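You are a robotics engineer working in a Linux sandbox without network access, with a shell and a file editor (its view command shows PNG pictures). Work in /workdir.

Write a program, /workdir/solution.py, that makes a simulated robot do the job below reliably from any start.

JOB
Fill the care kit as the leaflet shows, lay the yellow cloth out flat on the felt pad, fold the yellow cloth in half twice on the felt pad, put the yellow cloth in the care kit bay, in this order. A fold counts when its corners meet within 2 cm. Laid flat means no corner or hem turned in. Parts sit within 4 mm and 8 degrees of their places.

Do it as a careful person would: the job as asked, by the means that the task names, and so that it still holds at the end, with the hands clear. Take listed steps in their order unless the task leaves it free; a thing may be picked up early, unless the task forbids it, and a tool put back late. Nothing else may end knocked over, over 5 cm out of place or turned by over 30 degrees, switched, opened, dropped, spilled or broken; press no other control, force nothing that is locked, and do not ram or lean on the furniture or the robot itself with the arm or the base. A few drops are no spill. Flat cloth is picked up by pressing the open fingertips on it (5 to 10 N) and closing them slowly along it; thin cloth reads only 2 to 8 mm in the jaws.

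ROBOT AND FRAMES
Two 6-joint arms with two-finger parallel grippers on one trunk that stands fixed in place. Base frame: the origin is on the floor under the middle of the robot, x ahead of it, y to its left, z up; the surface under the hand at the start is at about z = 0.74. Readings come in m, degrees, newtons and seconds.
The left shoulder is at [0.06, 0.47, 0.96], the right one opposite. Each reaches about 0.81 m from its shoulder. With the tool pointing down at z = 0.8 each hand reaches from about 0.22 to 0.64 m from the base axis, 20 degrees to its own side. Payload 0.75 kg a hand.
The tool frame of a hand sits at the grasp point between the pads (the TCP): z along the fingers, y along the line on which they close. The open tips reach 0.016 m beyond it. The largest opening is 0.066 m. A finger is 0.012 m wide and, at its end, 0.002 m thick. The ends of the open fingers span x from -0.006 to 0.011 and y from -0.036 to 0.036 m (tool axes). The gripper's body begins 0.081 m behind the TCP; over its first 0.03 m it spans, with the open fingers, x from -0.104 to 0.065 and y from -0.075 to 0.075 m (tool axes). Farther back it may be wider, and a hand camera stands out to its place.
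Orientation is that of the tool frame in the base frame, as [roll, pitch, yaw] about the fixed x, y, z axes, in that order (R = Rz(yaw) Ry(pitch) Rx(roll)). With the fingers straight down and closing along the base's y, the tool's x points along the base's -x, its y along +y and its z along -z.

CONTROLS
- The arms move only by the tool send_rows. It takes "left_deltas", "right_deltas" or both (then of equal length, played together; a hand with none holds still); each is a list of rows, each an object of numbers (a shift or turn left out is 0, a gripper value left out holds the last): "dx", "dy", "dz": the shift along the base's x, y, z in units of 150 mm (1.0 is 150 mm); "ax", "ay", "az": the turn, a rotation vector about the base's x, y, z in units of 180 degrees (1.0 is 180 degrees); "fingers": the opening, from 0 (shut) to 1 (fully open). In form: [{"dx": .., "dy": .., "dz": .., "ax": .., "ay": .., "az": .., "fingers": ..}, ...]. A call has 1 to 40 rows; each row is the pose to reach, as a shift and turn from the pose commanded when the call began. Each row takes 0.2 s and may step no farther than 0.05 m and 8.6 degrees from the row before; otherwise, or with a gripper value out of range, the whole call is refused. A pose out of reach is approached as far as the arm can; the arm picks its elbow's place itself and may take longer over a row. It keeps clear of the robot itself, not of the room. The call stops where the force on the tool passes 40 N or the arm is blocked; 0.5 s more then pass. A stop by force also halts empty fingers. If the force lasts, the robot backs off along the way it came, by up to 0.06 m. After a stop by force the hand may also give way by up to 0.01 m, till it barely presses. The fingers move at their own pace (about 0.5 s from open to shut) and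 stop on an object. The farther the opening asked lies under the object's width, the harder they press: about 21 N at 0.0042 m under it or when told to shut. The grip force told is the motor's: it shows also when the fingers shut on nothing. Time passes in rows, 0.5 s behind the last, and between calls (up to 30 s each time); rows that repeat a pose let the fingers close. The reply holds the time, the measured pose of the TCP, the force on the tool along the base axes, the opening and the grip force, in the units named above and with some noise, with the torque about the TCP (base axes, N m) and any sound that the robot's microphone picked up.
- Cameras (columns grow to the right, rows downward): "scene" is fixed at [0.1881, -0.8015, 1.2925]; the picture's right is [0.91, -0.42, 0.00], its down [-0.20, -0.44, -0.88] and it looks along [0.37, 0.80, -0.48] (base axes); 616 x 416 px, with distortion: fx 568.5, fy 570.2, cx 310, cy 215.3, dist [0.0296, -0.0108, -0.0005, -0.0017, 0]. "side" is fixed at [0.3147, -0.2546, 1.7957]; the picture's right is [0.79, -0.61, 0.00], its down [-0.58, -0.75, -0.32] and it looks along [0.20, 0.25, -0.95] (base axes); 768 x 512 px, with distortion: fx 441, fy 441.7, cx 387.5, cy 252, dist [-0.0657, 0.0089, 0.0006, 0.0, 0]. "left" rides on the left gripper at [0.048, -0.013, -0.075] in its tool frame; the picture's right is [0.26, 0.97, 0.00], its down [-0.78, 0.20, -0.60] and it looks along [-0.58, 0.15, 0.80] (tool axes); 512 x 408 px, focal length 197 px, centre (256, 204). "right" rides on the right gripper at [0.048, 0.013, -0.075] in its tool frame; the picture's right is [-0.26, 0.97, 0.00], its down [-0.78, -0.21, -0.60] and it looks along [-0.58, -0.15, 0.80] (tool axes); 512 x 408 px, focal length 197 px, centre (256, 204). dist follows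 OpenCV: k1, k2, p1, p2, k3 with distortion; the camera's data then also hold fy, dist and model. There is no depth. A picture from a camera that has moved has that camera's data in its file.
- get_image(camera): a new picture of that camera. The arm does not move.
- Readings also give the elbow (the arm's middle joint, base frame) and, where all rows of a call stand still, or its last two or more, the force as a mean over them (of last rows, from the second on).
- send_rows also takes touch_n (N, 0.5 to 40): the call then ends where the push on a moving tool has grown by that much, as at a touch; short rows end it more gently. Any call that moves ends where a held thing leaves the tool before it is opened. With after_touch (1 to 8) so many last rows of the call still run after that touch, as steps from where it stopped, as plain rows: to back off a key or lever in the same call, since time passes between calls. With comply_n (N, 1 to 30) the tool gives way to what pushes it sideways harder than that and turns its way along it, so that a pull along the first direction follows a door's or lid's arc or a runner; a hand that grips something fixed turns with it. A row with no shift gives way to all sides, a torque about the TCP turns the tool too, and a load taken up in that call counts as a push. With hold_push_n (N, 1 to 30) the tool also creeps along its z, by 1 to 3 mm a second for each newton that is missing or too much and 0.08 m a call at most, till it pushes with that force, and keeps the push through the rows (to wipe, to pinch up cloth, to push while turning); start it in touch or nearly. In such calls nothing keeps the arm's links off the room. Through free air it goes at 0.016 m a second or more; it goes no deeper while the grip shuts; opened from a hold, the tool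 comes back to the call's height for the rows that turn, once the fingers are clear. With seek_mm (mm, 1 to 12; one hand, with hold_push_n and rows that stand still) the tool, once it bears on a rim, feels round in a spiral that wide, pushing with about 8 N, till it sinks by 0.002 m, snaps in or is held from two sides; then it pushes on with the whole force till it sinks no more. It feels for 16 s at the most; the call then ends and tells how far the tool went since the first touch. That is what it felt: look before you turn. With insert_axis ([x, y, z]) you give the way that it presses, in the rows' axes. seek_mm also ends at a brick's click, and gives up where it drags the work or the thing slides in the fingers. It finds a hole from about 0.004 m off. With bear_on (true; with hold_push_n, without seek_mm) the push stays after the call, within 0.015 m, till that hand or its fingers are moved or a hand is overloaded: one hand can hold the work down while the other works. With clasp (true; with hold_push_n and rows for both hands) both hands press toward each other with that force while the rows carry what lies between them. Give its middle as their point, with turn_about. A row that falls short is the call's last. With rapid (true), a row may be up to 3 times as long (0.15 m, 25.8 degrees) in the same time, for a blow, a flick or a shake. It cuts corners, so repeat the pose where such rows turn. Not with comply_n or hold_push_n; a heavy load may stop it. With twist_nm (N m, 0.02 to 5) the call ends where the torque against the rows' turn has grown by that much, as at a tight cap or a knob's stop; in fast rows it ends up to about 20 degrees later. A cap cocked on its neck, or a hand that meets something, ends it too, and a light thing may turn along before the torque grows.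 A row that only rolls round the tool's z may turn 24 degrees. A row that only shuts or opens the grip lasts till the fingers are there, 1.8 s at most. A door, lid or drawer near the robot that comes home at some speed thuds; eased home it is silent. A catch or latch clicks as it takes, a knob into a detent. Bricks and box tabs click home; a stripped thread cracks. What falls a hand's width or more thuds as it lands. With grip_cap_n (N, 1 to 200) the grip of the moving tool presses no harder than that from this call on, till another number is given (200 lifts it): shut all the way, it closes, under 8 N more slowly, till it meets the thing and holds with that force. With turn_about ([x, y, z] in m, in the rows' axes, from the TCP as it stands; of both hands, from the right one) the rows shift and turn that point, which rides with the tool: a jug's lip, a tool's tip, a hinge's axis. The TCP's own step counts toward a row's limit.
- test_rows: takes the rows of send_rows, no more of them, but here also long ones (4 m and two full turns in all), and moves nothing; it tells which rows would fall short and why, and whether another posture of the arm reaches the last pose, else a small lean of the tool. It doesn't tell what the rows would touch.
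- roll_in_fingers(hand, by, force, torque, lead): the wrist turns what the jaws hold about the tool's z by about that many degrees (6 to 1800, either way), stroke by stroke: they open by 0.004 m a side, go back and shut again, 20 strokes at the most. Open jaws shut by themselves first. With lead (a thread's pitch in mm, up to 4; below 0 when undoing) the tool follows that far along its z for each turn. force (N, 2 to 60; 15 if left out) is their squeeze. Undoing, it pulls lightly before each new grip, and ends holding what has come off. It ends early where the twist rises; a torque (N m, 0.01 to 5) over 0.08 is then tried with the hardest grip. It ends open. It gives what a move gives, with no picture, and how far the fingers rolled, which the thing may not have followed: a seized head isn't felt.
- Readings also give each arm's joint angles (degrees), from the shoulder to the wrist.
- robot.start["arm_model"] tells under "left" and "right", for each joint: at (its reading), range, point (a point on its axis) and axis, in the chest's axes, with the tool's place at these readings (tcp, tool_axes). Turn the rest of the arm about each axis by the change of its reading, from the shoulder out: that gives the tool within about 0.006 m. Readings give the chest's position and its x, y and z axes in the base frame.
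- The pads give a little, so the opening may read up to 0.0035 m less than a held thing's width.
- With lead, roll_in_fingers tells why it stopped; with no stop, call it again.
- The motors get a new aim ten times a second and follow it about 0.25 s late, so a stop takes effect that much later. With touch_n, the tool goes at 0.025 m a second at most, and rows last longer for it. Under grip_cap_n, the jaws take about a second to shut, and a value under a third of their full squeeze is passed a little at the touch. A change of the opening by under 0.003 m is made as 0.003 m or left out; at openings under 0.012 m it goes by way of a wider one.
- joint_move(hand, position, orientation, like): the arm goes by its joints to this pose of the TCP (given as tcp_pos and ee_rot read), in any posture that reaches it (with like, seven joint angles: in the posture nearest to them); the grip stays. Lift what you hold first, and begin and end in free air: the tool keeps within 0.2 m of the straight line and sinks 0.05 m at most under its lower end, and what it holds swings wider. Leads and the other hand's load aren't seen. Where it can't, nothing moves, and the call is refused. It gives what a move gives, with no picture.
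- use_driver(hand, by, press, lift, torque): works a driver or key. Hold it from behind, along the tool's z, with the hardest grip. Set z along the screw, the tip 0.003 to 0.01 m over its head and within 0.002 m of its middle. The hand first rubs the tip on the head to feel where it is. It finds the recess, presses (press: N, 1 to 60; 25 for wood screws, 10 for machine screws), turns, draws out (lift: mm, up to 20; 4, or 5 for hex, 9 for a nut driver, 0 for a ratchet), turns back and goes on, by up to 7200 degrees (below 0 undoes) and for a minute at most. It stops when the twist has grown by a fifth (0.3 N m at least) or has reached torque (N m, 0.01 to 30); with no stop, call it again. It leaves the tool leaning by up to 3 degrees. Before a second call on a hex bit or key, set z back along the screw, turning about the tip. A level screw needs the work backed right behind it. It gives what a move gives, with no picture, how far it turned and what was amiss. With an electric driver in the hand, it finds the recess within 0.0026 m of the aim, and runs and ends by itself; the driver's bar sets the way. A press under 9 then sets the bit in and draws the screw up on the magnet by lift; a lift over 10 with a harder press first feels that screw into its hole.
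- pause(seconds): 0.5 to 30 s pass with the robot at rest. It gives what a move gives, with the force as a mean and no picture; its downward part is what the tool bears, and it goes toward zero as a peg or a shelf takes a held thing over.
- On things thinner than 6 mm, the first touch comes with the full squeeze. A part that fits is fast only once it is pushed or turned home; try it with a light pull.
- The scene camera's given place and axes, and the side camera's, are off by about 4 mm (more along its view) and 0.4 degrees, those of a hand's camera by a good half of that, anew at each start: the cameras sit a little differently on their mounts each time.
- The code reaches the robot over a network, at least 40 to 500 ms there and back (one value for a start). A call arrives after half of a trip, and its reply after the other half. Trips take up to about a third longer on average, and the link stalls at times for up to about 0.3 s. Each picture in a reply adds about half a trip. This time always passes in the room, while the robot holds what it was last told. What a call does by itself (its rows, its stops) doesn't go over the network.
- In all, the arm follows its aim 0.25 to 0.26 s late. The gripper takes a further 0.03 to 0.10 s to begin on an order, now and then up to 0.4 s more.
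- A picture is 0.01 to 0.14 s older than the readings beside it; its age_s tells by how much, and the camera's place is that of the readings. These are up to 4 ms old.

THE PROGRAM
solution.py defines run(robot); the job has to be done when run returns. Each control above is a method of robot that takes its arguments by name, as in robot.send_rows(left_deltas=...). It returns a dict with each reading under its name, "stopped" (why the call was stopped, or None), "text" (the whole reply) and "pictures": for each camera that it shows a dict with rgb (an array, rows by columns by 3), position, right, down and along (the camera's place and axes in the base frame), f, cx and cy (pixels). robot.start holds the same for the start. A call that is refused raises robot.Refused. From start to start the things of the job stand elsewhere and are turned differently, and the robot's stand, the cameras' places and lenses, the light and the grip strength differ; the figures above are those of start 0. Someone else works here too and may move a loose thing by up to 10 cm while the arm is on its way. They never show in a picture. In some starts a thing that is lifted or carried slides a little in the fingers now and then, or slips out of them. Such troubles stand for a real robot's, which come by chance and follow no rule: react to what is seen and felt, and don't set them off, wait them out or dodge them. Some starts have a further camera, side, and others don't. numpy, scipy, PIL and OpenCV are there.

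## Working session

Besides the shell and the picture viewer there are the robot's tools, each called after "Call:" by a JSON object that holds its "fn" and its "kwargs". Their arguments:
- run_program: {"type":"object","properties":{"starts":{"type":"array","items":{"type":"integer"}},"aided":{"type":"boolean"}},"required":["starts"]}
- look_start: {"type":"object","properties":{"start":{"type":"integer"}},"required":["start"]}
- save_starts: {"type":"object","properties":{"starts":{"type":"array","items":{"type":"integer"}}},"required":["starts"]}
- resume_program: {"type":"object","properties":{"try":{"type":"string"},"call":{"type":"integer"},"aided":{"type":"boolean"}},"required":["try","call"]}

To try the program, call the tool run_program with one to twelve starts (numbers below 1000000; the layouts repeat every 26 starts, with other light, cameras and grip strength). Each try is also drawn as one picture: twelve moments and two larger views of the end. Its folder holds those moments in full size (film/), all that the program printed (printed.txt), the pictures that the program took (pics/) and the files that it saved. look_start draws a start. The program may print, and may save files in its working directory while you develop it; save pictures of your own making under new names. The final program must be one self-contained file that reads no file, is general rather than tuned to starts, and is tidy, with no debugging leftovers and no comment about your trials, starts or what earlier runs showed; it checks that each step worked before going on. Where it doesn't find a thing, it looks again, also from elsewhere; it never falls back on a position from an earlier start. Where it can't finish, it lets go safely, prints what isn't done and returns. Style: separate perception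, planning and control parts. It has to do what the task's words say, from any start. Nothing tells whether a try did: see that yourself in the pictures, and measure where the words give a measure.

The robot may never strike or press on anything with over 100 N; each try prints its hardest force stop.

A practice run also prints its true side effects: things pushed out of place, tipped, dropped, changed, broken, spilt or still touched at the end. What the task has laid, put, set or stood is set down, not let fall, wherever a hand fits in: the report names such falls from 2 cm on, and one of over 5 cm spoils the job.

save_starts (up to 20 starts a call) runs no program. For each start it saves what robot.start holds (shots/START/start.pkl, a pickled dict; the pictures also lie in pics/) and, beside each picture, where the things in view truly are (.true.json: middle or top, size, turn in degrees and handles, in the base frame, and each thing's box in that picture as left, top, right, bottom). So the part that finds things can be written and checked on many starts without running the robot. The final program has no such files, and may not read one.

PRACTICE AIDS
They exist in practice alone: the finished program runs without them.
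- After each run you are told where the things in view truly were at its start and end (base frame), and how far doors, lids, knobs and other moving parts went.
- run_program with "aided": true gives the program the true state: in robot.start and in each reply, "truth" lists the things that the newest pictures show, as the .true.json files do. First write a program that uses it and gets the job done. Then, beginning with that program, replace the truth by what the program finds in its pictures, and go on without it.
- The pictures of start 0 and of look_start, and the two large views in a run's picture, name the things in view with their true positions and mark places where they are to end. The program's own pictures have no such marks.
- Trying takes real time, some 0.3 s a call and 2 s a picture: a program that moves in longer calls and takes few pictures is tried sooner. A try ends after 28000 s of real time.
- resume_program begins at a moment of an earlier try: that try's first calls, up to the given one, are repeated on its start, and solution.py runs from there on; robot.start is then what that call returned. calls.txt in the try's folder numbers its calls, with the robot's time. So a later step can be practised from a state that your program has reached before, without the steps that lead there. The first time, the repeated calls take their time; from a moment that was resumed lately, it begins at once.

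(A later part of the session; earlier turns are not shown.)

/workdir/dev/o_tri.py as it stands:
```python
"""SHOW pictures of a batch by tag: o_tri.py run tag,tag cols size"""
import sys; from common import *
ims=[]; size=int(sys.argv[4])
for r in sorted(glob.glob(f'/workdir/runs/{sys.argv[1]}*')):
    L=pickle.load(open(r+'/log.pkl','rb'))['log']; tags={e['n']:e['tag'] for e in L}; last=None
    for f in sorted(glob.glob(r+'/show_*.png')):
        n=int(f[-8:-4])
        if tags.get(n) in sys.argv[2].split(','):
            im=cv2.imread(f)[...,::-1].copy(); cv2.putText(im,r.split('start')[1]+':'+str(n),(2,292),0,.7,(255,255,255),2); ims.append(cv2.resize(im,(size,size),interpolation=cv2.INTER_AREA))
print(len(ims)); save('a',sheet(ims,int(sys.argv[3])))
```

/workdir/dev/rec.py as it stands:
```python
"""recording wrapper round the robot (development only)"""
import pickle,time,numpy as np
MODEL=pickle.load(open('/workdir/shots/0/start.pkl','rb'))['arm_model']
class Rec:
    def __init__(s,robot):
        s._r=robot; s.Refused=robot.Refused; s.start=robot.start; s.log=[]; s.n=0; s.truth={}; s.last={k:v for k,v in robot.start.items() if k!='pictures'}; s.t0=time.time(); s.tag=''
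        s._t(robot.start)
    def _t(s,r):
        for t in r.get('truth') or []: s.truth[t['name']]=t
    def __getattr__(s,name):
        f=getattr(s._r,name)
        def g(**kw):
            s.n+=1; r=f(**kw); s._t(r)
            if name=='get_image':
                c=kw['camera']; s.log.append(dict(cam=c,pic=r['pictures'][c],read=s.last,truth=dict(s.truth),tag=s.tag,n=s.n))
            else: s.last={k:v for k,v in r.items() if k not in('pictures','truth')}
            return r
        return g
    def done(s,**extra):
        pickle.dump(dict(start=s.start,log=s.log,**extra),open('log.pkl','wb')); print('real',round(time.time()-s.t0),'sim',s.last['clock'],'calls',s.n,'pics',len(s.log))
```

```bash
cd /workdir; cat dev/src/e_zcloth.py; cat dev/cz.py; cat dev/sum.sh
```

```text
# ======================================================================================
# Control: hands that pinch the cloth, carry it and slide it
# ======================================================================================


class Pinches:
    """The hands that hold the cloth, each with its rotation relative to the cloth at its pinch."""

    def __init__(self, scene, travel):
        self.scene, self.travel, self.grips = scene, travel, {}

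    @property
    def obstacles(self):
        return self.scene.others("pad")

    def choose(self, options):
        """A posture for each arm from its options, clear of a hand that holds the cloth already."""
        holding = {arm: (arm.posture[None], np.zeros(1)) for arm in self.grips}
        cost, postures = side_by_side(holding | options)
        if not np.isfinite(cost):
            raise Mishap("the cloth is out of reach")
        LOG("  choose", round(cost, 1), [(postures[arm] / DEG).round().tolist() for arm in options])
        return {arm: postures[arm] for arm in options}

    def hover(self, arm, tool, posture, gap):
        """Goes over a pose of the tool, and tells what is seen from there."""
        over = arm.kin.inverse(tool.raised(0.07), posture, reach=0.604)
        if over is None:
            raise Mishap("the cloth is out of reach")
        arm.grip(gap)
        self.travel(arm, over)
        return Cloth([self.scene.look(arm)], self.scene)

    @staticmethod
    def press(arm, tool, push):
        arm.glide(tool.raised(0.02), tool.raised(0.005), pace=0.02)
        arm.settle(tool.raised(0.005), TIPS, 0.0012, 1)
        arm.glide(tool, pace=0.01, push=-UP * push)

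    @staticmethod
    def sweep(arm, start, end, gap, push):
        """Works the fingers slowly to an opening, pressed down, while the tool goes from one pose to another."""
        first, last = (arm.kin.inverse(pose, arm.posture, reach=0.6045, margin=DEG) for pose in (start, end))
        if first is None or last is None:
            raise Mishap("the cloth is out of reach")
        gaps = np.r_[np.linspace(arm.gap, gap, int(abs(gap - arm.gap) / 0.005) + 2)[1:], gap]
        postures = first + (last - first) * ((gaps - arm.gap) / (gap - arm.gap))[:, None]
        force = (unit(end.p - start.p) * [1, 1, 0] * 0.8 - UP) * push
        try:
            perform({arm: [arm.lead(posture, np.sign(last - first), force) for posture in postures]}, list(gaps))
        except Interrupted:
            arm.grip(gap)

    def pinch(self, corners, turn=0.0):
        """Pinches corners, a finger on each side of the line that halves them.

        The hand goes inward as it shuts, so that the fingers don't pull on the hems."""
        spots = {arm: pinch_spot(corner, self.scene) for arm, corner in corners.items()}
        postures = self.choose({arm: pinch_options(arm.kin, spot, self.obstacles, turn) for arm, spot in spots.items()})
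        for arm, corner in corners.items():
            shut, point = arm.kin.forward(postures[arm]), corner.point
            travel = corner.inward * PINCH_GAP / 2 * (corner.angle < 130 * DEG)
            for gap, push in ((PINCH_GAP, 5), (PINCH_GAP + 0.006, 8), (PINCH_GAP + 0.012, 8)):
                seen = self.hover(arm, shut.shifted(-travel), postures[arm], gap)
                closer = seen.corner_near(point, 0.022) if corner.angle < np.pi else None
                if closer and closer.flaw < max(1, corner.flaw):
                    shut, point = shut.shifted((closer.point - point) * [1, 1, 0]), closer.point
                elif not seen.covers(tip_of(shut), 0.006):
                    raise Mishap("the corner is no longer where it was")
                self.press(arm, shut.shifted(-travel), push)
                self.sweep(arm, shut.shifted(-travel), shut, 0, push)
                LOG("  pinch", arm.hand, closer and round(closer.flaw, 1), TRUE(point), ((tip_of(arm.pose) - tip_of(shut)) * 1000).round().tolist(), "gap", arm.gap)
                if self.holds(arm):
                    break
                arm.glide(arm.pose.raised(0.03))
            self.grips[arm] = spots[arm].R.T @ shut.R
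            self.check(arm)
        self.carry([self.now(0.025)])

    def catch(self, arm, views, top):
        """Takes hold of the lowest tip of the cloth that hangs from a point. Tells whether it did."""
        tip = hanging_tip(views, top)
        if tip is None:
            return False
        posture = self.choose({arm: catch_options(arm.kin, tip, self.obstacles)})[arm]
        tool = arm.kin.forward(posture)
        before = tool.shifted(-0.08 * tool.R[:, 2])
        self.travel(arm, arm.line([before], 1, posture)[-1])
        closer = hanging_tip(views + [arm.look()], top)
        LOG("  catch", (tip - top).round(3), closer is not None and ((closer - tip) * 1000).round(), TRUE(tip))
        if closer is not None:
            arm.glide(tool.shifted(closer - tool.apply(PADS)), pace=0.015)
            arm.grip(0)
        LOG("  caught", arm.gap, TRUE(tip_of(arm.pose)))
        if self.holds(arm):
            self.grips[arm] = tool_rotation(0, 35 * DEG)
        else:
            arm.glide(before, gap=OPENING)
        return arm in self.grips

    def scoop(self, arm, cloth, spot, tilt, gap=0.04, push=4):
        """The inner finger holds the cloth down at a spot, and the outer one sweeps the edge up against it."""
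        wide = spot.shifted((UP * np.sin(tilt) - spot.R[:, 0]) * gap / 2)
        farther = max(spot, wide, key=lambda end: np.linalg.norm(end.p - arm.kin.shoulder))
        posture = self.choose({arm: scoop_options(arm.kin, farther, self.obstacles, tilt)})[arm]
        shut, tool = (arm.kin.forward(posture).shifted(end.p - farther.p) for end in (spot, wide))
        if not self.hover(arm, tool, posture, gap).agrees(cloth):
            raise Mishap("the cloth is no longer where it was")
        self.press(arm, tool, push)
        LOG("  pressed", ((tip_of(arm.pose) - wide.p) * 1000).round(1))
        self.sweep(arm, tool, shut, 0, push)
        self.grips[arm] = spot.R.T @ shut.R
        LOG("  scoop", arm.hand, ((tip_of(arm.pose) - spot.p) * 1000).round(1), "gap", arm.gap)
        self.check(arm)

    def slide(self, arm, cloth, start, end, push=3):
        """Draws the cloth along under the open fingertips."""
        spots = [nip(self.scene.ground(point), bearing(end - start)) for point in (start, end)]
        farther = max(spots, key=lambda spot: np.linalg.norm(spot.p - arm.kin.shoulder))
        posture = self.choose({arm: pinch_options(arm.kin, farther, self.obstacles)})[arm]
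        first, last = (arm.kin.forward(posture).shifted(spot.p - farther.p) for spot in spots)
        if not self.hover(arm, first, posture, OPENING).agrees(cloth):
            raise Mishap("the cloth is no longer where it was")
        self.press(arm, first, push)
        arm.glide(last, pace=0.012, push=-UP * push)
        arm.glide(arm.pose.raised(0.01), arm.pose.raised(0.06))

    def now(self, rise=0.0):
        """The stop at which the hands are, or one above it."""
        return {arm: Pose(arm.pose.R @ grip.T, tip_of(arm.pose) + UP * rise) for arm, grip in self.grips.items()}

    @property
    def span(self):
        return np.linalg.norm(np.ptp([spot.p for spot in self.now().values()], axis=0))

    def stretch(self, arm, other):
        """Draws one hand away from the other till the cloth holds it back. Tells how far apart they may be."""
        with suppress(Interrupted):
            while self.span < 0.31:
                before, away = self.span, unit(tip_of(arm.pose) - tip_of(other.pose))
                arm.glide(arm.pose.shifted(away * 0.022), pace=0.011)
                self.check(arm, other)
                if self.span < before + 0.014:
                    break
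        return self.span - 0.008

    @staticmethod
    def turn(arm, R):
        """Turns a hand about its fingertips."""
        arm.glide(Pose(R, tip_of(arm.pose) - R @ TIPS))

    @staticmethod
    def holds(arm):
        return 0.0006 < arm.gap < 0.018

    def check(self, *arms):
        if not all(map(self.holds, arms)):
            raise Mishap("the cloth is not in the fingers")

    def move(self, stops, pace):
        """Passes through stops, each a spot by arm."""
        course = [{arm: arm.posture for arm in stops[0]}]
        for stop in stops:
            cost, postures = side_by_side({arm: carry_options(arm.kin, spot, self.grips[arm], self.obstacles, course[-1][arm])
                                           for arm, spot in stop.items()})
            if not np.isfinite(cost):
                LOG("  no way", {arm.hand: spot.p.round(3) for arm, spot in stop.items()})
                raise Mishap("the cloth can't be carried there")
            course.append(postures)
        lines = [tip_line({arm: (a[arm], b[arm]) for arm in a}, pace) for a, b in zip(course, course[1:])]
        perform({arm: arm.script([posture for line in lines for posture in line[arm]]) for arm in stops[0]})

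    def carry(self, stops, pace=0.025):
        self.move(stops, pace)
        self.check(*self.grips)

    def release(self, *arms, gap=PINCH_GAP + 0.004, push=3, outward=1):
        """Presses the pinches down and draws them out smooth as the fingers open; then lifts the hands."""
        for arm in arms:
            spot = self.now()[arm]
            down = arm.pose.shifted(self.scene.ground(spot.p) - spot.p)
            with suppress(Mishap):
                if push:
                    arm.glide(down, pace=0.01, push=-UP * push)
                    self.sweep(arm, down, down.shifted(-outward * heading_vector(spot.yaw) * gap / 2), gap, push)
            if arm.gap < gap / 2:
                arm.grip(gap)
        self.move([{arm: self.now(rise)[arm] for arm in arms} for rise in (0.012, 0.08)], 0.025)
        for arm in arms:
            del self.grips[arm]


def TRUE(point):
    pass
"""cloth pipeline helpers (development only)"""
import sys; sys.path.insert(0,'/workdir/dev')
import lib
from lib import *
from rec import *
import traceback,ck
STATE={}
def truth():
    r=STATE['r']; t=r.truth.get('yellow cloth')
    return t
def corners(): return np.array(truth()['own_corners'])
def SHOW(c,views,size=300,half=.21):
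    r=STATE['r']; v=views[-1]
    m=c.middle if c.found else v.on_level(np.array([256,115.]),FELT)
    g=np.stack(np.meshgrid(np.linspace(m[1]+half,m[1]-half,size),np.linspace(m[0]+half,m[0]-half,size)),-1)[...,::-1]; g=np.dstack([g,np.full((size,size),FELT)])
    im=np.clip(sample(v.rgb,v.project(g))*.85,0,255).astype(np.uint8).copy()
    px=lambda p:tuple(np.round([(m[1]+half-p[1])/2/half*(size-1),(m[0]+half-p[0])/2/half*(size-1)]).astype(int).tolist())
    if c.found:
        for p in c.outline[c.cut][::4]: cv2.circle(im,px(p),0,(255,0,255),-1)
        for k in c.corners:
            if k.flaw<2.5: cv2.putText(im,f'{k.flaw:.1f}',px(k.point-k.inward*.02+[-.005,.015,0]),0,.4,(0,255,0) if k.flaw<1 else (255,255,255),1)
    t=truth()
    if t:
        for k in corners(): cv2.circle(im,px(k),2,(255,0,0),-1)
    cv2.putText(im,f"{r.n} {r.tag} {c.area/.0784:.2f} {t and t['lies_open']}",(2,12),0,.42,(255,60,60),1)
    cv2.imwrite(f'show_{r.n:04d}.png',im[...,::-1])
lib.SHOW=SHOW
def TRUE(p):
    if not truth(): return None
    d=p-corners(); d=d[np.argmin(np.linalg.norm(d,axis=1))]; return (d*1000).round().astype(int).tolist()
lib.TRUE=TRUE
def wrapped(cls,name):
    f=getattr(cls,name)
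    def g(s,*a,**k):
        r=STATE['r']; r.tag=name; lib.LOG(f'[{r.n}] t={r.last["clock"]:.0f} {name}'); return f(s,*a,**k)
    setattr(cls,name,g)
for n in 'lower_hem catch_lowest take_apex take_neighbour lay_flat slide fold_once fold_again put_down stow'.split():
    if hasattr(ClothWork,n): wrapped(ClothWork,n)
def main(body,run=None,n=None):
    def run_(robot):
        r=STATE['r']=Rec(robot)
        if run: J=ck.load(r,run,n)
        else: J=Job(r)
        if not hasattr(J,'W'): J.W=ClothWork(J)
        try: body(J,J.W,r)
        except Exception: print(traceback.format_exc()[-500:])
        ck.save(J,r); r.done()
    return run_
def quick_survey(J):
    tray = J.find_landmark("tray", J.right, [(0.53, -0.08), (0.5, 0.1), (0.55, -0.3)])
    for view in ((0.28, 60, 0), (0.30, -50, 20), (0.33, 0, 40)): J.look_at(J.right, tray, *view)
    for view in ((0.32, 0, 15), (0.30, -40, 35)): J.look_at(J.left, tray, *view)
    pad = J.find_landmark("pad", J.left, [(0.55, tray[1] + 0.32), (0.55, 0.4), (0.5, 0.15)])
    views=[J.look_at(J.left, pad, *view) for view in ((0.30, 60, 0), (0.30, -60, 10), (0.33, 20, 30))]
    J.scene.find("leaflet", views)
def spread(groups=None):
    K=corners(); D=cdist(K,K); return np.sort(D[np.triu_indices(4,1)]*1000).round().astype(int).tolist()
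def rel():
    K=corners(); return ((K-K[0])*1000).round().astype(int).tolist(), round(float(K[0,2]),3), spread()
lib.REL=lambda: truth() and (truth()["lies_open"],*rel()[::2])
def close(J,W,r,tag,at,d=.2):
    r.tag=tag; W.view(J.left,np.array(at),d)
def cloth_loop(J,W,r,steps=16,until=1e9):
    for k in range(steps):
        if r.last['clock']>until: LOG('TIME',lib.REL()); return
        try:
            if W.step(): LOG('DONE',r.last['clock'],rel()); return
        except Mishap as e:
            LOG('MISHAP',e)
            try: W.put_down()
            except Mishap as e: LOG('MISHAP2',e); return
        ck.save(J,r,quiet=True)
_st=Pinches.stretch
def _stretch(s,*a):
    v=_st(s,*a); r=STATE['r']; t=r.tag; r.tag='hang'; r.get_image(camera='scene'); r.tag=t; lib.LOG('  span',round(v,3)); return v
Pinches.stretch=_stretch
#!/bin/bash
cd /workdir; date +%T; for d in runs/$1*; do echo "== ${d##*_}" $(grep -E "^shape|^\[|MISHAP|DONE|TIME|below|  span|STOPPED.*force|by rows" $d/log.txt | sed -E 's/^shape ([0-9.]+) \[([0-9. ]*)\] .* \(([0-9.]+), \[\[.*\]\], \[([0-9]+), ([0-9]+), ([0-9]+), ([0-9]+), ([0-9]+), ([0-9]+)\]\)/<\3 \4,\5,\9>/; s/^\[([0-9]+)\] t=[0-9]+ (catch|take_|lay_)?/\1:/; s/_lowest/catch/; s/neighbour/nb/; s/  span 0//; s/\[\[0, 0, 0\].*\]\], //; s/STOPPED stopped in row [0-9]+ //; s/; the comman.*//; s/\.0([],])/\1/g; s/, /,/g' | cut -c1-${2:-110}); done
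```

```bash
cd /workdir; cat dev/src/c_sight.py; cat dev/src/e_control.py; cat dev/src/f_job.py
```

```text
# ======================================================================================
# Perception: the cloth's silhouette and its corners
# ======================================================================================

CELL = 0.001
CELLS = np.stack(np.meshgrid(np.arange(0.12, 0.80, CELL), np.arange(-0.45, 0.72, CELL), [TABLE]), -1)[:, :, 0]


def bearing(vector):
    return np.arctan2(vector[1], vector[0])


def fit_line(points):
    """A point of the line through points, its direction from the first to the last, and their largest distance from it."""
    middle = points.mean(0)
    along = np.linalg.svd(points - middle, full_matrices=False)[2][0]
    along *= np.sign(along @ (points[-1] - points[0]))
    return middle, along, np.abs(np.cross(points - middle, along)[:, 2]).max()


@dataclass
class Corner:
    """A corner of the silhouette, with the directions and straight lengths of the two edges that leave it.

    Its flaw is under 1 where it looks like a corner of the cloth that lies open."""

    point: np.ndarray
    edges: np.ndarray
    lengths: np.ndarray
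    angle: float
    flaw: float

    @staticmethod
    def straight(point, inward):
        """A point of an edge, taken as a corner."""
        return Corner(point, np.array([inward, inward]), np.zeros(2), np.pi, np.inf)

    @property
    def inward(self):
        return unit(self.edges.sum(0))


class Cloth:
    """The largest yellow patch in some views, as it lies on the table. `cut` marks where its outline is out of sight."""

    def __init__(self, views, scene):
        cells = scene.ground(CELLS) + UP * 0.002
        total, weight = 0, 1e-6
        for view in views:
            tray = np.zeros_like(view.clear)
            view.paint(tray, scene.things["tray"].pose.apply(TRAY.corners), 1, margin=1)
            yellow = view.yellowness() - 0.22 - 0.06 * tray
            trust = np.minimum(cv2.distanceTransform(view.clear.astype(np.uint8), cv2.DIST_L2, 3) / 20, 1) ** 2
            laid = sample(np.dstack([yellow, trust]), view.project(cells))
            total, weight = total + laid[..., 0] * laid[..., 1], weight + laid[..., 1]
        self.unseen = ndimage.binary_dilation(weight < 1e-3, iterations=3)
        patch = cv2.morphologyEx((total / weight > 0.001).astype(np.uint8), cv2.MORPH_OPEN, np.ones((3, 3)))
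        contours = cv2.findContours(patch, cv2.RETR_EXTERNAL, cv2.CHAIN_APPROX_NONE)[0]
        contour = max(contours, key=cv2.contourArea, default=np.zeros((1, 1, 2), np.int32))
        self.area = (cv2.contourArea(contour) + len(contour) / 2) * CELL ** 2
        self.patch = cv2.drawContours(np.zeros_like(patch), [contour], 0, 1, -1)
        self.found, self.corners = self.area > 0.03 ** 2, []
        if self.found:
            self.middle = cells[self.patch > 0].mean(0)
            self._trace(contour[::-1, 0])
            self.corners = [corner for corner in map(self._corner, self._bends()) if corner]

    def _trace(self, contour):
        """The outline, anticlockwise, in steps of one cell."""
        points = ndimage.gaussian_filter1d(CELLS[contour[:, 1], contour[:, 0]], 1.2, axis=0, mode="wrap")
        way = np.r_[0, np.cumsum(np.linalg.norm(np.diff(points, axis=0), axis=1))]
        steps = np.arange(0, way[-1], CELL)
        self.outline = np.stack([np.interp(steps, way, values) for values in points.T], -1)
        self.cut = np.interp(steps, way, self.unseen[contour[:, 1], contour[:, 0]]) > 0

    def _bends(self):
        before, after = self.outline - np.roll(self.outline, 14, 0), np.roll(self.outline, -14, 0) - self.outline
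        turn = np.arctan2(np.cross(before, after)[:, 2], (before * after).sum(1))
        return np.flatnonzero((turn > 35 * DEG) & (turn == ndimage.maximum_filter1d(turn, 31, mode="wrap")))

    def _corner(self, index):
        arms = [(index + way * np.arange(300)) % len(self.outline) for way in (1, -1)]
        if any(self.cut[arm[:20]].any() for arm in arms):
            return None
        middles, edges, wobbles = map(np.array, zip(*[fit_line(self.outline[arm[6:30]]) for arm in arms]))
        angle = np.arccos(np.clip(edges[0] @ edges[1], -1, 1))
        meeting = middles[0] + edges[0] * np.linalg.lstsq((edges * [[1], [-1]]).T, middles[1] - middles[0], rcond=None)[0][0]
        tip = self.outline[index]
        blunt = np.linalg.norm(self.outline - meeting, axis=1).min()
        lengths = []
        for arm, middle, edge in zip(arms, middles, edges):
            offsets = self.outline[arm[6:]] - middle
            astray = (np.abs(np.cross(offsets, edge)[:, 2]) > 0.003 + 0.12 * np.abs(offsets @ edge)) | self.cut[arm[6:]]
            lengths.append((6 + np.argmax(np.r_[astray, True])) * CELL)
        flaw = max(abs(angle - np.pi / 2) / (18 * DEG), blunt / 0.005, wobbles.max() / 0.0022)
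        return Corner(meeting if blunt < 0.004 else tip, edges, np.array(lengths), angle, flaw)

    def covers(self, point, within):
        """Whether the cloth lies near a point, as far as that can be seen."""
        near = np.linalg.norm((CELLS - point)[..., :2], axis=-1) < within
        return bool(self.patch[near].any() or self.unseen[near].any())

    def corner_near(self, point, within):
        """The least flawed corner near a point, or None."""
        near = [corner for corner in self.corners if np.hypot(*(corner.point - point)[:2]) < within]
        return min(near, key=lambda corner: corner.flaw + np.hypot(*(corner.point - point)[:2]) / within, default=None)

    def tip(self, direction):
        """What sticks out farthest in a direction, as a corner."""
        point = self.outline[np.argmax(np.where(self.cut, -np.inf, self.outline @ direction))]
        return self.corner_near(point, 0.02) or Corner.straight(point, -direction)

    def box(self):
        """The least rectangle round it: the pose of its middle, turned by 45 degrees at most, and its sides."""
        centre, _, angle = cv2.minAreaRect(self.outline[:, :2].astype(np.float32))
        pose = upright(*centre, self.middle[2], wrap(angle * DEG, np.pi / 2))
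        return pose, np.ptp(pose.local(self.outline), axis=0)[:2]

    def quadrangle(self):
        """Its near right, far right, far left and near left corner."""
        return [self.tip(heading_vector(self.box()[0].yaw + turn * DEG)) for turn in (-135, -45, 45, 135)]

    def beyond(self, pose, half):
        """How far it sticks out of a rectangle."""
        return (np.abs(pose.local(self.outline)[:, :2]) - half).max()

    def folds(self):
        """How often it is neatly folded in half, the first crease lying across; None if it lies otherwise."""
        corners, sides = self.quadrangle(), self.box()[1] / CLOTH_SIDE
        area = self.area / CLOTH_SIDE ** 2
        LOG("shape", round(area, 3), (sides * 280).round(), [round(1000 * np.linalg.norm(a.point - b.point)) for a, b in zip(corners, corners[1:] + corners)], round(area / sides.prod(), 2), [round(float(corner.flaw), 1) for corner in corners], REL())
        if area > 0.965 and area > 0.95 * sides.prod() and all(corner.flaw < 1.6 for corner in corners):
            return 0
        for folds, nominal in ((1, [0.5, 1]), (2, [0.5, 0.5])):
            if np.abs(sides - nominal).max() < 0.075 and area > 0.83 * sides.prod():
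                return folds
        return None

    def agrees(self, earlier):
        """Whether what is seen of the outline lies where it lay."""
        seen = self.outline[~self.cut][::4] if self.found else []
        return len(seen) > 10 and np.percentile(cdist(seen, earlier.outline[::4]).min(1), 70) < 0.012


def hanging_tip(views, top):
    """Where to catch the lowest tip of the cloth that hangs from a point, or None if it is not seen."""
    across = np.arange(-0.1, 0.1, 0.003)
    grid = top + np.stack(np.meshgrid(across, across, np.arange(-0.42, -0.08, 0.003)), -1).reshape(-1, 3)
    seen = np.array([sample(np.dstack([view.clear, view.yellowness()]), view.project(grid)) for view in views])
    clear, yellow = seen[..., 0] > 0.99, seen[..., 1] > 0.23
    hull = grid[(yellow | ~clear).all(0) & (clear.sum(0) > 1)]
    if len(hull) < 200:
        return None
    lowest = hull[np.argsort(hull[:, 2])[:5]].mean(0)
    near = hull[np.linalg.norm((hull - lowest - UP * 0.022) * [1, 1, 6], axis=1) < 0.035]
    return near.mean(0) if len(near) else None


def REL():
    pass


def table_edge(view):
    """How near to the robot the table is seen to reach."""
    bare = sample((view.likelihood("table") > 10) * view.clear, view.project(CELLS))
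    wide = np.flatnonzero((bare > 0.5).sum(0) * CELL > 0.2)
    return CELLS[0, wide[0], 0] if len(wide) else np.inf


# ======================================================================================
# Control: one arm, moved to true poses in spite of its soft joints and their friction
# ======================================================================================

STIRRED = "left the tool"      # a stop that also comes where cloth only shifts in the fingers


class Mishap(Exception):
    """A step did not work out."""


class Interrupted(Mishap):
    """The robot refused a motion, or ended it early."""


class Link:
    """The robot's controls, with its newest readings and, as far as they are known, the commanded poses by hand."""

    def __init__(self, robot):
        self.robot, self.readings, self.aims = robot, robot.start, {}

    def call(self, control, **arguments):
        try:
            self.readings = getattr(self.robot, control)(**arguments)
        except self.robot.Refused as refusal:
            return f"refused: {refusal}"
        if self.readings["stopped"]:
            LOG("  STOPPED", self.readings["stopped"][:70])
            self.aims.clear()
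        return self.readings["stopped"]

    def picture(self, camera):
        return self.robot.get_image(camera=camera)["pictures"][camera]


class Arm(Hand):
    """Moves a hand. The commanded pose leads the true one by sag and friction."""

    SAG = np.array([0, 0.175, 0.155, 1.1, 0.6, 0]) * DEG              # per N m of the links' weight
    GIVE = np.array([0.175, 0.175, 0.155, 1.1, 0.6, 1.1]) * DEG       # per N m of load
    FRICTION = np.array([0.15, 0.11, 0.36, 0.17, 0.18, 0.13]) * DEG
    LOADED_FRICTION = np.array([0, 0.11, 0, 0, 0, 0]) * DEG           # per N m of the links' weight
    NEGLIGIBLE = np.array([0.04, 0.05, 0.06, 0.15, 0.15, 0.2]) * DEG

    @property
    def aim(self):
        return self.link.aims.get(self.hand) or self.kin.forward(self.lead(self.posture, 0))

    def lead(self, posture, way, push=None):
        """The command under which the joints come to rest at a posture, pushing with a force at the tips."""
        torque = -self.kin.gravity_torque(posture)
        friction = self.FRICTION + self.LOADED_FRICTION * np.abs(torque)
        aim = posture - self.offsets + self.SAG * torque + way * friction
        if push is not None:
            aim = aim + self.GIVE * (self.kin.jacobian(posture)[3:].T @ push)
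        return aim

    def swing(self, posture):
        """Goes by the joints to a posture, through free air."""
        aim = self.lead(posture, np.sign(posture - self.posture))
        pose = self.kin.forward(aim)
        stopped = self.link.call(
            "joint_move", hand=self.hand, position=pose.p.tolist(), like=np.insert(aim / DEG, 2, 0).tolist(),
            orientation=Rotation.from_matrix(pose.R).as_euler("xyz", degrees=True).tolist())
        if not stopped:
            self.link.aims[self.hand] = pose
        elif stopped.startswith("refused") or STIRRED in stopped:
            LOG("  by rows", stopped[:60], (self.posture / DEG).round(), (posture / DEG).round())
            self.follow(np.linspace(self.posture, posture, int(np.abs(posture - self.posture).max() / (5 * DEG)) + 2)[1:])
        else:
            raise Interrupted(stopped)

    def _send(self, aims, gaps=None):
        perform({self: aims}, gaps)

    def script(self, postures, push=None):
        """The commands that pass through postures. Each moving joint is led by its friction, and eased at the end."""
        aims, resting = [], self.posture
        for posture in postures:
            moving = np.abs(posture - resting) > self.NEGLIGIBLE
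            aims.append(self.lead(posture, np.sign(posture - resting) * moving, push))
            resting = np.where(moving, posture, resting)
        return aims + [aims[-1]] + ([self.lead(resting, 0)] if push is None else [])

    def follow(self, postures, push=None, gap=None):
        aims = self.script(postures, push)
        self._send(aims, [gap] * len(aims))

    def line(self, poses, pace, origin=None):
        """The postures along straight lines from a posture through poses, at most `pace` apart."""
        near = self.posture if origin is None else origin
        postures, start = [], self.kin.forward(near)
        for end in poses:
            step = start.step_to(end)
            count = int(max(np.linalg.norm(step[3:]) / pace, np.linalg.norm(step[:3]) / (6 * DEG))) + 1
            for share in np.arange(1, count + 1) / count:
                near = self.kin.inverse(start.nudged(step * share), near, reach=0.6035, margin=1.5 * DEG)
                if near is None:
                    raise Interrupted("a pose on the way is out of reach")
                postures.append(near)
            start = end
        return postures

    def glide(self, *poses, pace=0.025, push=None, gap=None):
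        self.follow(self.line(poses, pace), push, gap)

    def settle(self, pose, point, tolerance=0.0006, tries=3):
        """Edges up on a pose, by the three big joints, till a point of the tool is where that pose puts it."""
        for _ in range(tries):
            now = self.pose.apply(point)
            miss = pose.apply(point) - now
            if np.hypot(*miss[:2]) < tolerance and abs(miss[2]) < 2.5 * tolerance:
                break
            axes, points, _, _ = self.kin.chain(self.posture)
            levers = np.vstack([np.cross(axes, now - points)[:3].T, 0.02 * np.eye(3)])
            change = np.linalg.lstsq(levers, np.r_[miss, 0, 0, 0], rcond=None)[0]
            self.follow([self.posture + np.r_[change, 0, 0, 0]])

    def grip(self, gap):
        """Sets the opening, with the arm at ease."""
        self._send([self.lead(self.posture, 0)] * 2, [None, gap])


def perform(scripts, gaps=None):
    """Sends each arm its commanded postures as rows, in step. It goes on where a thing has stirred in the fingers."""
    arms, stirs = list(scripts), 0
    link = arms[0].link
    rows = [([arm.kin.forward(posture) for arm, posture in zip(arms, postures)], gap)
            for postures, gap in zip(zip(*scripts.values()), gaps or itertools.repeat(None))]
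    while rows:
        origins = [arm.aim for arm in arms]
        rows = list(in_short_steps(origins, rows))
        batch = rows[:40]
        stopped = link.call("send_rows", **{arm.hand + "_deltas": [as_row(origins[i].step_to(aims[i]), gap) for aims, gap in batch]
                                            for i, arm in enumerate(arms)})
        if not stopped:
            link.aims.update(zip([arm.hand for arm in arms], batch[-1][0]))
            rows = rows[len(batch):]
        elif STIRRED in stopped and stirs < 8:
            row = re.search(r"row (\d+)", stopped)
            rows, stirs = rows[min(int(row[1]) if row else len(batch), len(rows) - 1):], stirs + 1
        else:
            raise Interrupted(stopped)


def in_short_steps(last, rows):
    """Rows of poses and an opening, with more put in where a step is too long."""
    for aims, gap in rows:
        steps = np.array([a.step_to(b) for a, b in zip(last, aims)])
        count = int((np.linalg.norm(steps.reshape(-1, 2, 3), axis=2) / [7.5 * DEG, 0.044]).max()) + 1
        for done in range(1, count + 1):
            yield [aim.nudged(step * done / count) for aim, step in zip(last, steps)], gap
        last = aims


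def as_row(step, gap):
    row = dict(zip(["ax", "ay", "az", "dx", "dy", "dz"], (step / np.repeat([np.pi, 0.15], 3)).tolist()))
    return row if gap is None else row | {"fingers": float(np.clip(gap / OPENING, 0, 1))}


# ======================================================================================
# The job
# ======================================================================================


class Job:
    def __init__(self, robot):
        self.link = Link(robot)
        self.calibration = Calibration(("left", "right"), Scene.LANDMARKS)
        self.left, self.right = self.arms = [Arm(self.link, hand, self.calibration) for hand in ("left", "right")]
        self.scene = Scene(self.link, self.calibration)
        self.parked = set()
        self.held = None

    # ---- getting about

    def other(self, arm):
        return self.left if arm is self.right else self.right

    def obstacles(self, arm):
        return self.scene.others() + [Limb(self.other(arm))]

    def travel(self, arm, posture):
        """Swings an arm to a posture. The other one makes way if it has to, and can."""
        other = self.other(arm)
        if other.gap > 0.02 and clearance(arm.kin, np.linspace(arm.posture, posture, 12)[3:], OPENING, [Limb(other)]).min() < 0.01:
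            self.park(other)
        self.parked.discard(arm)
        for stop in route(arm.kin, arm.posture, posture, self.obstacles(arm), self.held):
            arm.swing(stop)

    def park(self, arm):
        if arm not in self.parked:
            pose = Pose(tool_rotation(0, 15 * DEG), np.array([0.38, arm.kin.shoulder[1], 1.0]))
            for stop in route(arm.kin, arm.posture, arm.kin.inverse(pose, Kinematics.EASY), self.obstacles(arm)):
                arm.swing(stop)
            self.parked.add(arm)

    def look_at(self, arm, target, distance, turn=0, lean=5, alone=True):
        if alone:
            self.park(self.other(arm))
        posture = viewpoint(arm, np.array(target), distance, turn * DEG, lean * DEG, self.obstacles(arm))
        if posture is None:
            raise Mishap("there is no place to look from")
        self.travel(arm, posture)
        if arm.gap < OPENING - 0.002:
            arm.grip(OPENING)
        return self.scene.look(arm)

    # ---- the survey

    def find_landmark(self, name, arm, targets):
        for target in targets:
            if self.scene.find_landmark(name, arm, self.look_at(arm, [*target, TABLE], 0.38)):
                return self.scene.things[name].pose.p
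        raise Mishap(f"the {name} is not found")

    def survey(self):
        """Finds the things, and calibrates each arm by views of them from unlike postures."""
        tray = self.find_landmark("tray", self.right, [(0.53, -0.08), (0.5, 0.1), (0.55, -0.3)])
        for view in ((0.28, 60, 0), (0.30, -50, 20), (0.33, 0, 40)):
            self.look_at(self.right, tray, *view)
        for view in ((0.32, 0, 15), (0.30, -40, 35)):
            self.look_at(self.left, tray, *view)
        pad = self.find_landmark("pad", self.left, [(0.55, tray[1] + 0.32), (0.55, 0.4), (0.5, 0.15)])
        views = [self.look_at(self.left, pad, *view) for view in ((0.30, 60, 0), (0.30, -60, 10), (0.33, 20, 30))]
        views += self.overview()
        self.scene.find("leaflet", views)
        views = views[3:]
        for name in ["stick block"] + [part.name for part in PARTS if not part.swatch]:
            self.scene.find(name, views)
        self.scene.find_sticks(views)

    def overview(self):
        x, y, _ = self.scene.things["tray"].pose.p
        return [self.look_at(self.right, [x + ahead, y + aside, TABLE], 0.30, turn, 5)
                for ahead, aside, turn in ((-0.07, -0.2, 0), (0.1, -0.15, 50), (0.15, -0.22, 0))]

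    # ---- the parts

    def pick(self, part, grasp):
        arm, planned = grasp.arm, self.scene.things[part.name].pose
        held = Thing(part.shape, grasp.tool.inverse() @ planned)
        hover = hover_pose(arm.kin, grasp, self.scene.others())
        self.park(self.other(arm))
        arm.grip(grasp.gap)
        self.travel(arm, arm.kin.inverse(aloft(hover), grasp.posture, reach=0.6035))
        arm.glide(hover)
        if not self.scene.refine(part.name, self.scene.look(arm)):
            raise Mishap(f"the {part.name} is no longer where it was")
        tool = self.scene.things[part.name].pose @ held.pose.inverse()
        arm.glide(tool.raised(0.02), tool, pace=0.015)
        arm.settle(tool, PADS, tolerance=0.0008, tries=2)
        arm.grip(0)
        miss = tool.step_to(arm.pose)
        miss = np.r_[(tool.R.T @ miss[:3]) * [1, 1, 0], (tool.R.T @ miss[3:]) * [1, 0, 1]]
        held = Thing(part.shape, Pose(rot_exp(miss[:3]), miss[3:]).inverse() @ held.pose)
        del self.scene.things[part.name]
        LOG(f"  gripped {arm.gap * 1000:.1f} of {grasp.width * 1000:.1f}")
        self.held = held
        arm.glide(arm.pose.raised(0.02), pace=0.007)
        self.check_hold(arm, grasp.width)

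    def check_hold(self, arm, width):
        if abs(arm.gap - width + 0.0015) > 0.004:
            self.held = None
            raise Mishap("the part is not in the fingers")
        held = self.scene.fit_held(arm.pose, self.scene.look(arm, self.held), self.held)
        if held is None:
            raise Mishap("the part is not made out in the fingers")
        self.held = held

    def insert(self, part, grasp, nominal):
        arm = grasp.arm
        seat = self.scene.things["tray"].pose.inverse() @ grasp.tool @ nominal
        depth = TRAY_HEIGHT - part.pocket.bottom

        def tool(height):
            return (self.scene.things["tray"].pose @ seat).raised(depth + height) @ self.held.pose.inverse()

        arm.glide(aloft(arm.pose, self.held))
        self.travel(arm, arm.kin.inverse(aloft(tool(0), self.held), grasp.posture, reach=0.6035))
        arm.glide(tool(0.02))
        self.check_hold(arm, grasp.width)
        for attempt in range(9):
            arm.glide(tool(0.004), pace=0.01)
            self.check_hold(arm, grasp.width)
            aside = 0.0013 * heading_vector(2.4 * attempt) * (attempt > 1)
            arm.settle(tool(0.003).shifted(aside), self.held.pose.p)
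            LOG("  before", self.foot(arm, seat) - [0, 0, 1000 * depth])
            arm.glide(tool(-0.0055).shifted(aside), pace=0.004)
            LOG("  down", self.foot(arm, seat) - [0, 0, 1000 * depth])
            if self.foot(arm, seat)[2] < 1000 * depth - 2:
                arm.glide(tool(-depth - 0.0005), pace=0.004)
                LOG("  floor", self.foot(arm, seat))
                if self.foot(arm, seat)[2] < 3.5:
                    break
        self.calibration.loosen("tray", [0.2 * DEG, 0.0007, 0.0007])
        arm.grip(grasp.gap)
        self.held = None
        self.scene.riders[part.name] = seat
        arm.glide(arm.pose.raised(0.02), pace=0.007)
        arm.glide(aloft(arm.pose))
        self.scene.look(arm)

    def foot(self, arm, seat):
        return ((self.scene.things["tray"].pose.local((arm.pose @ self.held.pose).p) - seat.p) * 1000).round(1)

    def bring(self, part):
        start = self.scene.things[part.name].pose
        goal = self.scene.things["tray"].pose @ part.seat
        pick, place, pose = plan_carry(self.arms, part, start, goal, self.scene.others(part.name))
        LOG(part.name, pick.hold, round(pick.cost, 1), round(place.cost, 1), pose is goal)
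        self.pick(part, pick)
        self.insert(part, place, pick.tool.inverse() @ start)
```

```bash
cd /workdir; dev/sum.sh 100 70; python dev/o_tri.py 100 take_neighbour 8 235
```

```text
05:38:11
== start0 <0.2 40,89,181> 38:catch 47:apex .278 67:nb .197 MISHAP the cloth is not in the fingers 103:put_down <0.7 147,255,363> 120:catch 130:apex .309 152:nb .225 MISHAP the cloth is not in the fingers 191:put_down <0.76 178,256,367> 207:catch 217:apex .303 237:nb .187 MISHAP the cloth is not in the fingers 275:put_down <0.64 185,226,326> 292:catch 302:apex .295 322:nb .312 336:catch 346:apex .307 366:nb .197 MISHAP the cloth is not in the fingers 402:put_down TIME (0.77,[188,249,257,262,328,347])
== start1 <0.2 40,89,181> 36:catch 54:apex .282 75:nb .187 96:flat .208 <0.97 256,258,388> 127:flat .206 <0.97 269,269,388>
== start10 <0.2 40,89,181> 36:catch 45:apex .256 65:nb .19 MISHAP the cloth is not in the fingers 102:put_down <0.79 166,233,331> 118:catch MISHAP no corner is caught 148:put_down <0.41 63,66,246> 164:catch 173:apex .189 193:nb .188 MISHAP the cloth is not in the fingers 230:put_down <0.75 193,217,336> 247:catch 257:apex .305 277:nb .228 289:catch 317:apex .304 336:nb .203 349:catch 359:apex .321 379:nb .227 MISHAP the corner is no longer where it was 394:put_down TIME (0.81,[168,263,263,268,305,367])
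== start13 <0.2 40,89,181> 36:catch 45:apex .275 64:nb .199 86:flat .203 <0.98 246,259,386> 117:flat .208 <1.0 261,262,387> 148:flat .208 <0.99 257,266,388>
== start16 <0.2 40,89,181> 37:catch MISHAP no corner is caught 51:put_down <0.43 65,106,204> 68:catch 77:apex .203 95:nb .302 110:catch 120:apex .282 155:nb .178 168:catch 178:apex .201 196:nb .253 216:flat .201 <0.93 225,266,375> 245:flat .192 <0.9 234,245,374> 268:catch 278:apex .273 298:nb .321 315:catch MISHAP no corner is caught 330:put_down TIME (0.29,[72,83,84,153,209,235])
== start2 <0.2 40,89,181> 37:catch 50:apex .281 70:nb .213 MISHAP the cloth is not in the fingers 107:put_down <0.79 194,256,375> 128:catch MISHAP no corner is caught 143:put_down <0.49 72,104,319> 160:catch 169:apex .285 188:nb .178 200:catch 210:apex .303 229:nb .177 242:catch MISHAP no corner is caught 257:put_down <0.22 76,101,247> 273:catch MISHAP no corner is caught 287:put_down TIME (0.22,[74,108,113,158,171,231])
== start3 <0.2 40,89,181> 36:catch 45:apex .287 65:nb .2 MISHAP the corner is no longer where it was 82:put_down <0.6 72,232,282> 97:catch 107:apex .299 128:nb .193 MISHAP the cloth is not in the fingers 166:put_down <0.57 101,173,264> 182:catch 192:apex .29 211:nb .19 by rows refused: it found no way there; nothing moved [72. 46. 46. - MISHAP the corner is no longer where it was 228:put_down <0.61 98,205,287> 249:catch 259:apex .219 277:nb .152 MISHAP the corner is no longer where it was 292:put_down TIME (0.69,[199,202,240,241,308,312])
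== start4 <0.2 40,89,181> 37:catch MISHAP no corner is caught 66:put_down <0.41 66,108,208> 82:catch 91:apex .293 111:nb .21 MISHAP the corner is no longer where it was 127:put_down <0.83 172,251,333> 141:catch by rows refused: it found no way there; nothing moved [ 28. 5. 87 152:apex .283 171:nb .215 MISHAP the cloth is not in the fingers 208:put_down <0.81 155,248,337> MISHAP the cloth is not in the fingers 241:put_down by rows refused: it found no way there; nothing moved [ 75. 48. 23 STOPPED stopped (right hand): the force on the tool passed its limit MISHAP stopped (right hand): the force on the tool passed its limit at 248:put_down <0.81 155,248,337> 269:catch 279:apex .282 297:nb .192 MISHAP the cloth is not in the fingers 335:put_down TIME (0.44,[135,147,218,227,269,276])
== start5 <0.2 40,89,181> 36:catch 45:apex .285 64:nb .206 MISHAP the cloth is not in the fingers 100:put_down <0.77 158,244,348> 117:catch 145:apex .312 164:nb .224 MISHAP the cloth is not in the fingers 201:put_down <0.82 187,249,376> 218:catch 228:apex .303 248:nb .198 261:catch 280:apex .307 300:nb .193 320:flat .21 (right hand): the force on the tool passed its limit MISHAP stopped in row 6 (right hand): the force on the tool passed its 327:put_down .216 TIME (0.84,[196,242,259,260,334,340])
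== start6 <0.2 40,89,181> 38:catch by rows refused: it found no way there; nothing moved [ 69. -9. 103 59:apex .303 81:nb .189 102:flat .204 <0.9 237,244,374> 131:flat .198 <0.94 246,264,371> 162:flat .198 <0.98 265,265,382>
== start8 <0.2 40,89,181> 36:catch 45:apex .263 64:nb .209 MISHAP the cloth is not in the fingers 101:put_down <0.74 158,255,362> 117:catch MISHAP no corner is caught 142:put_down <0.43 57,72,247> 158:catch 185:apex .222 213:nb .197 MISHAP the cloth is not in the fingers 251:put_down <0.61 127,177,296> 267:catch 277:apex .255 296:nb .172 310:catch by rows refused: it found no way there; nothing moved [ 83. 8. 81 MISHAP no corner is caught 341:put_down TIME (0.21,[17,103,149,162,180,187])
== start9 <0.2 40,89,181> 37:catch 46:apex .276 66:nb .196 78:catch 88:apex .312 MISHAP the cloth is not in the fingers 108:put_down <0.52 39,221,375> 126:catch 136:apex .297 163:nb .194 176:catch 186:apex .311 205:nb .196 217:catch 227:apex .312 246:nb .191 MISHAP no two nbing corners are found 258:put_down TIME (0.84,[242,245,251,261,349,356])
38
```

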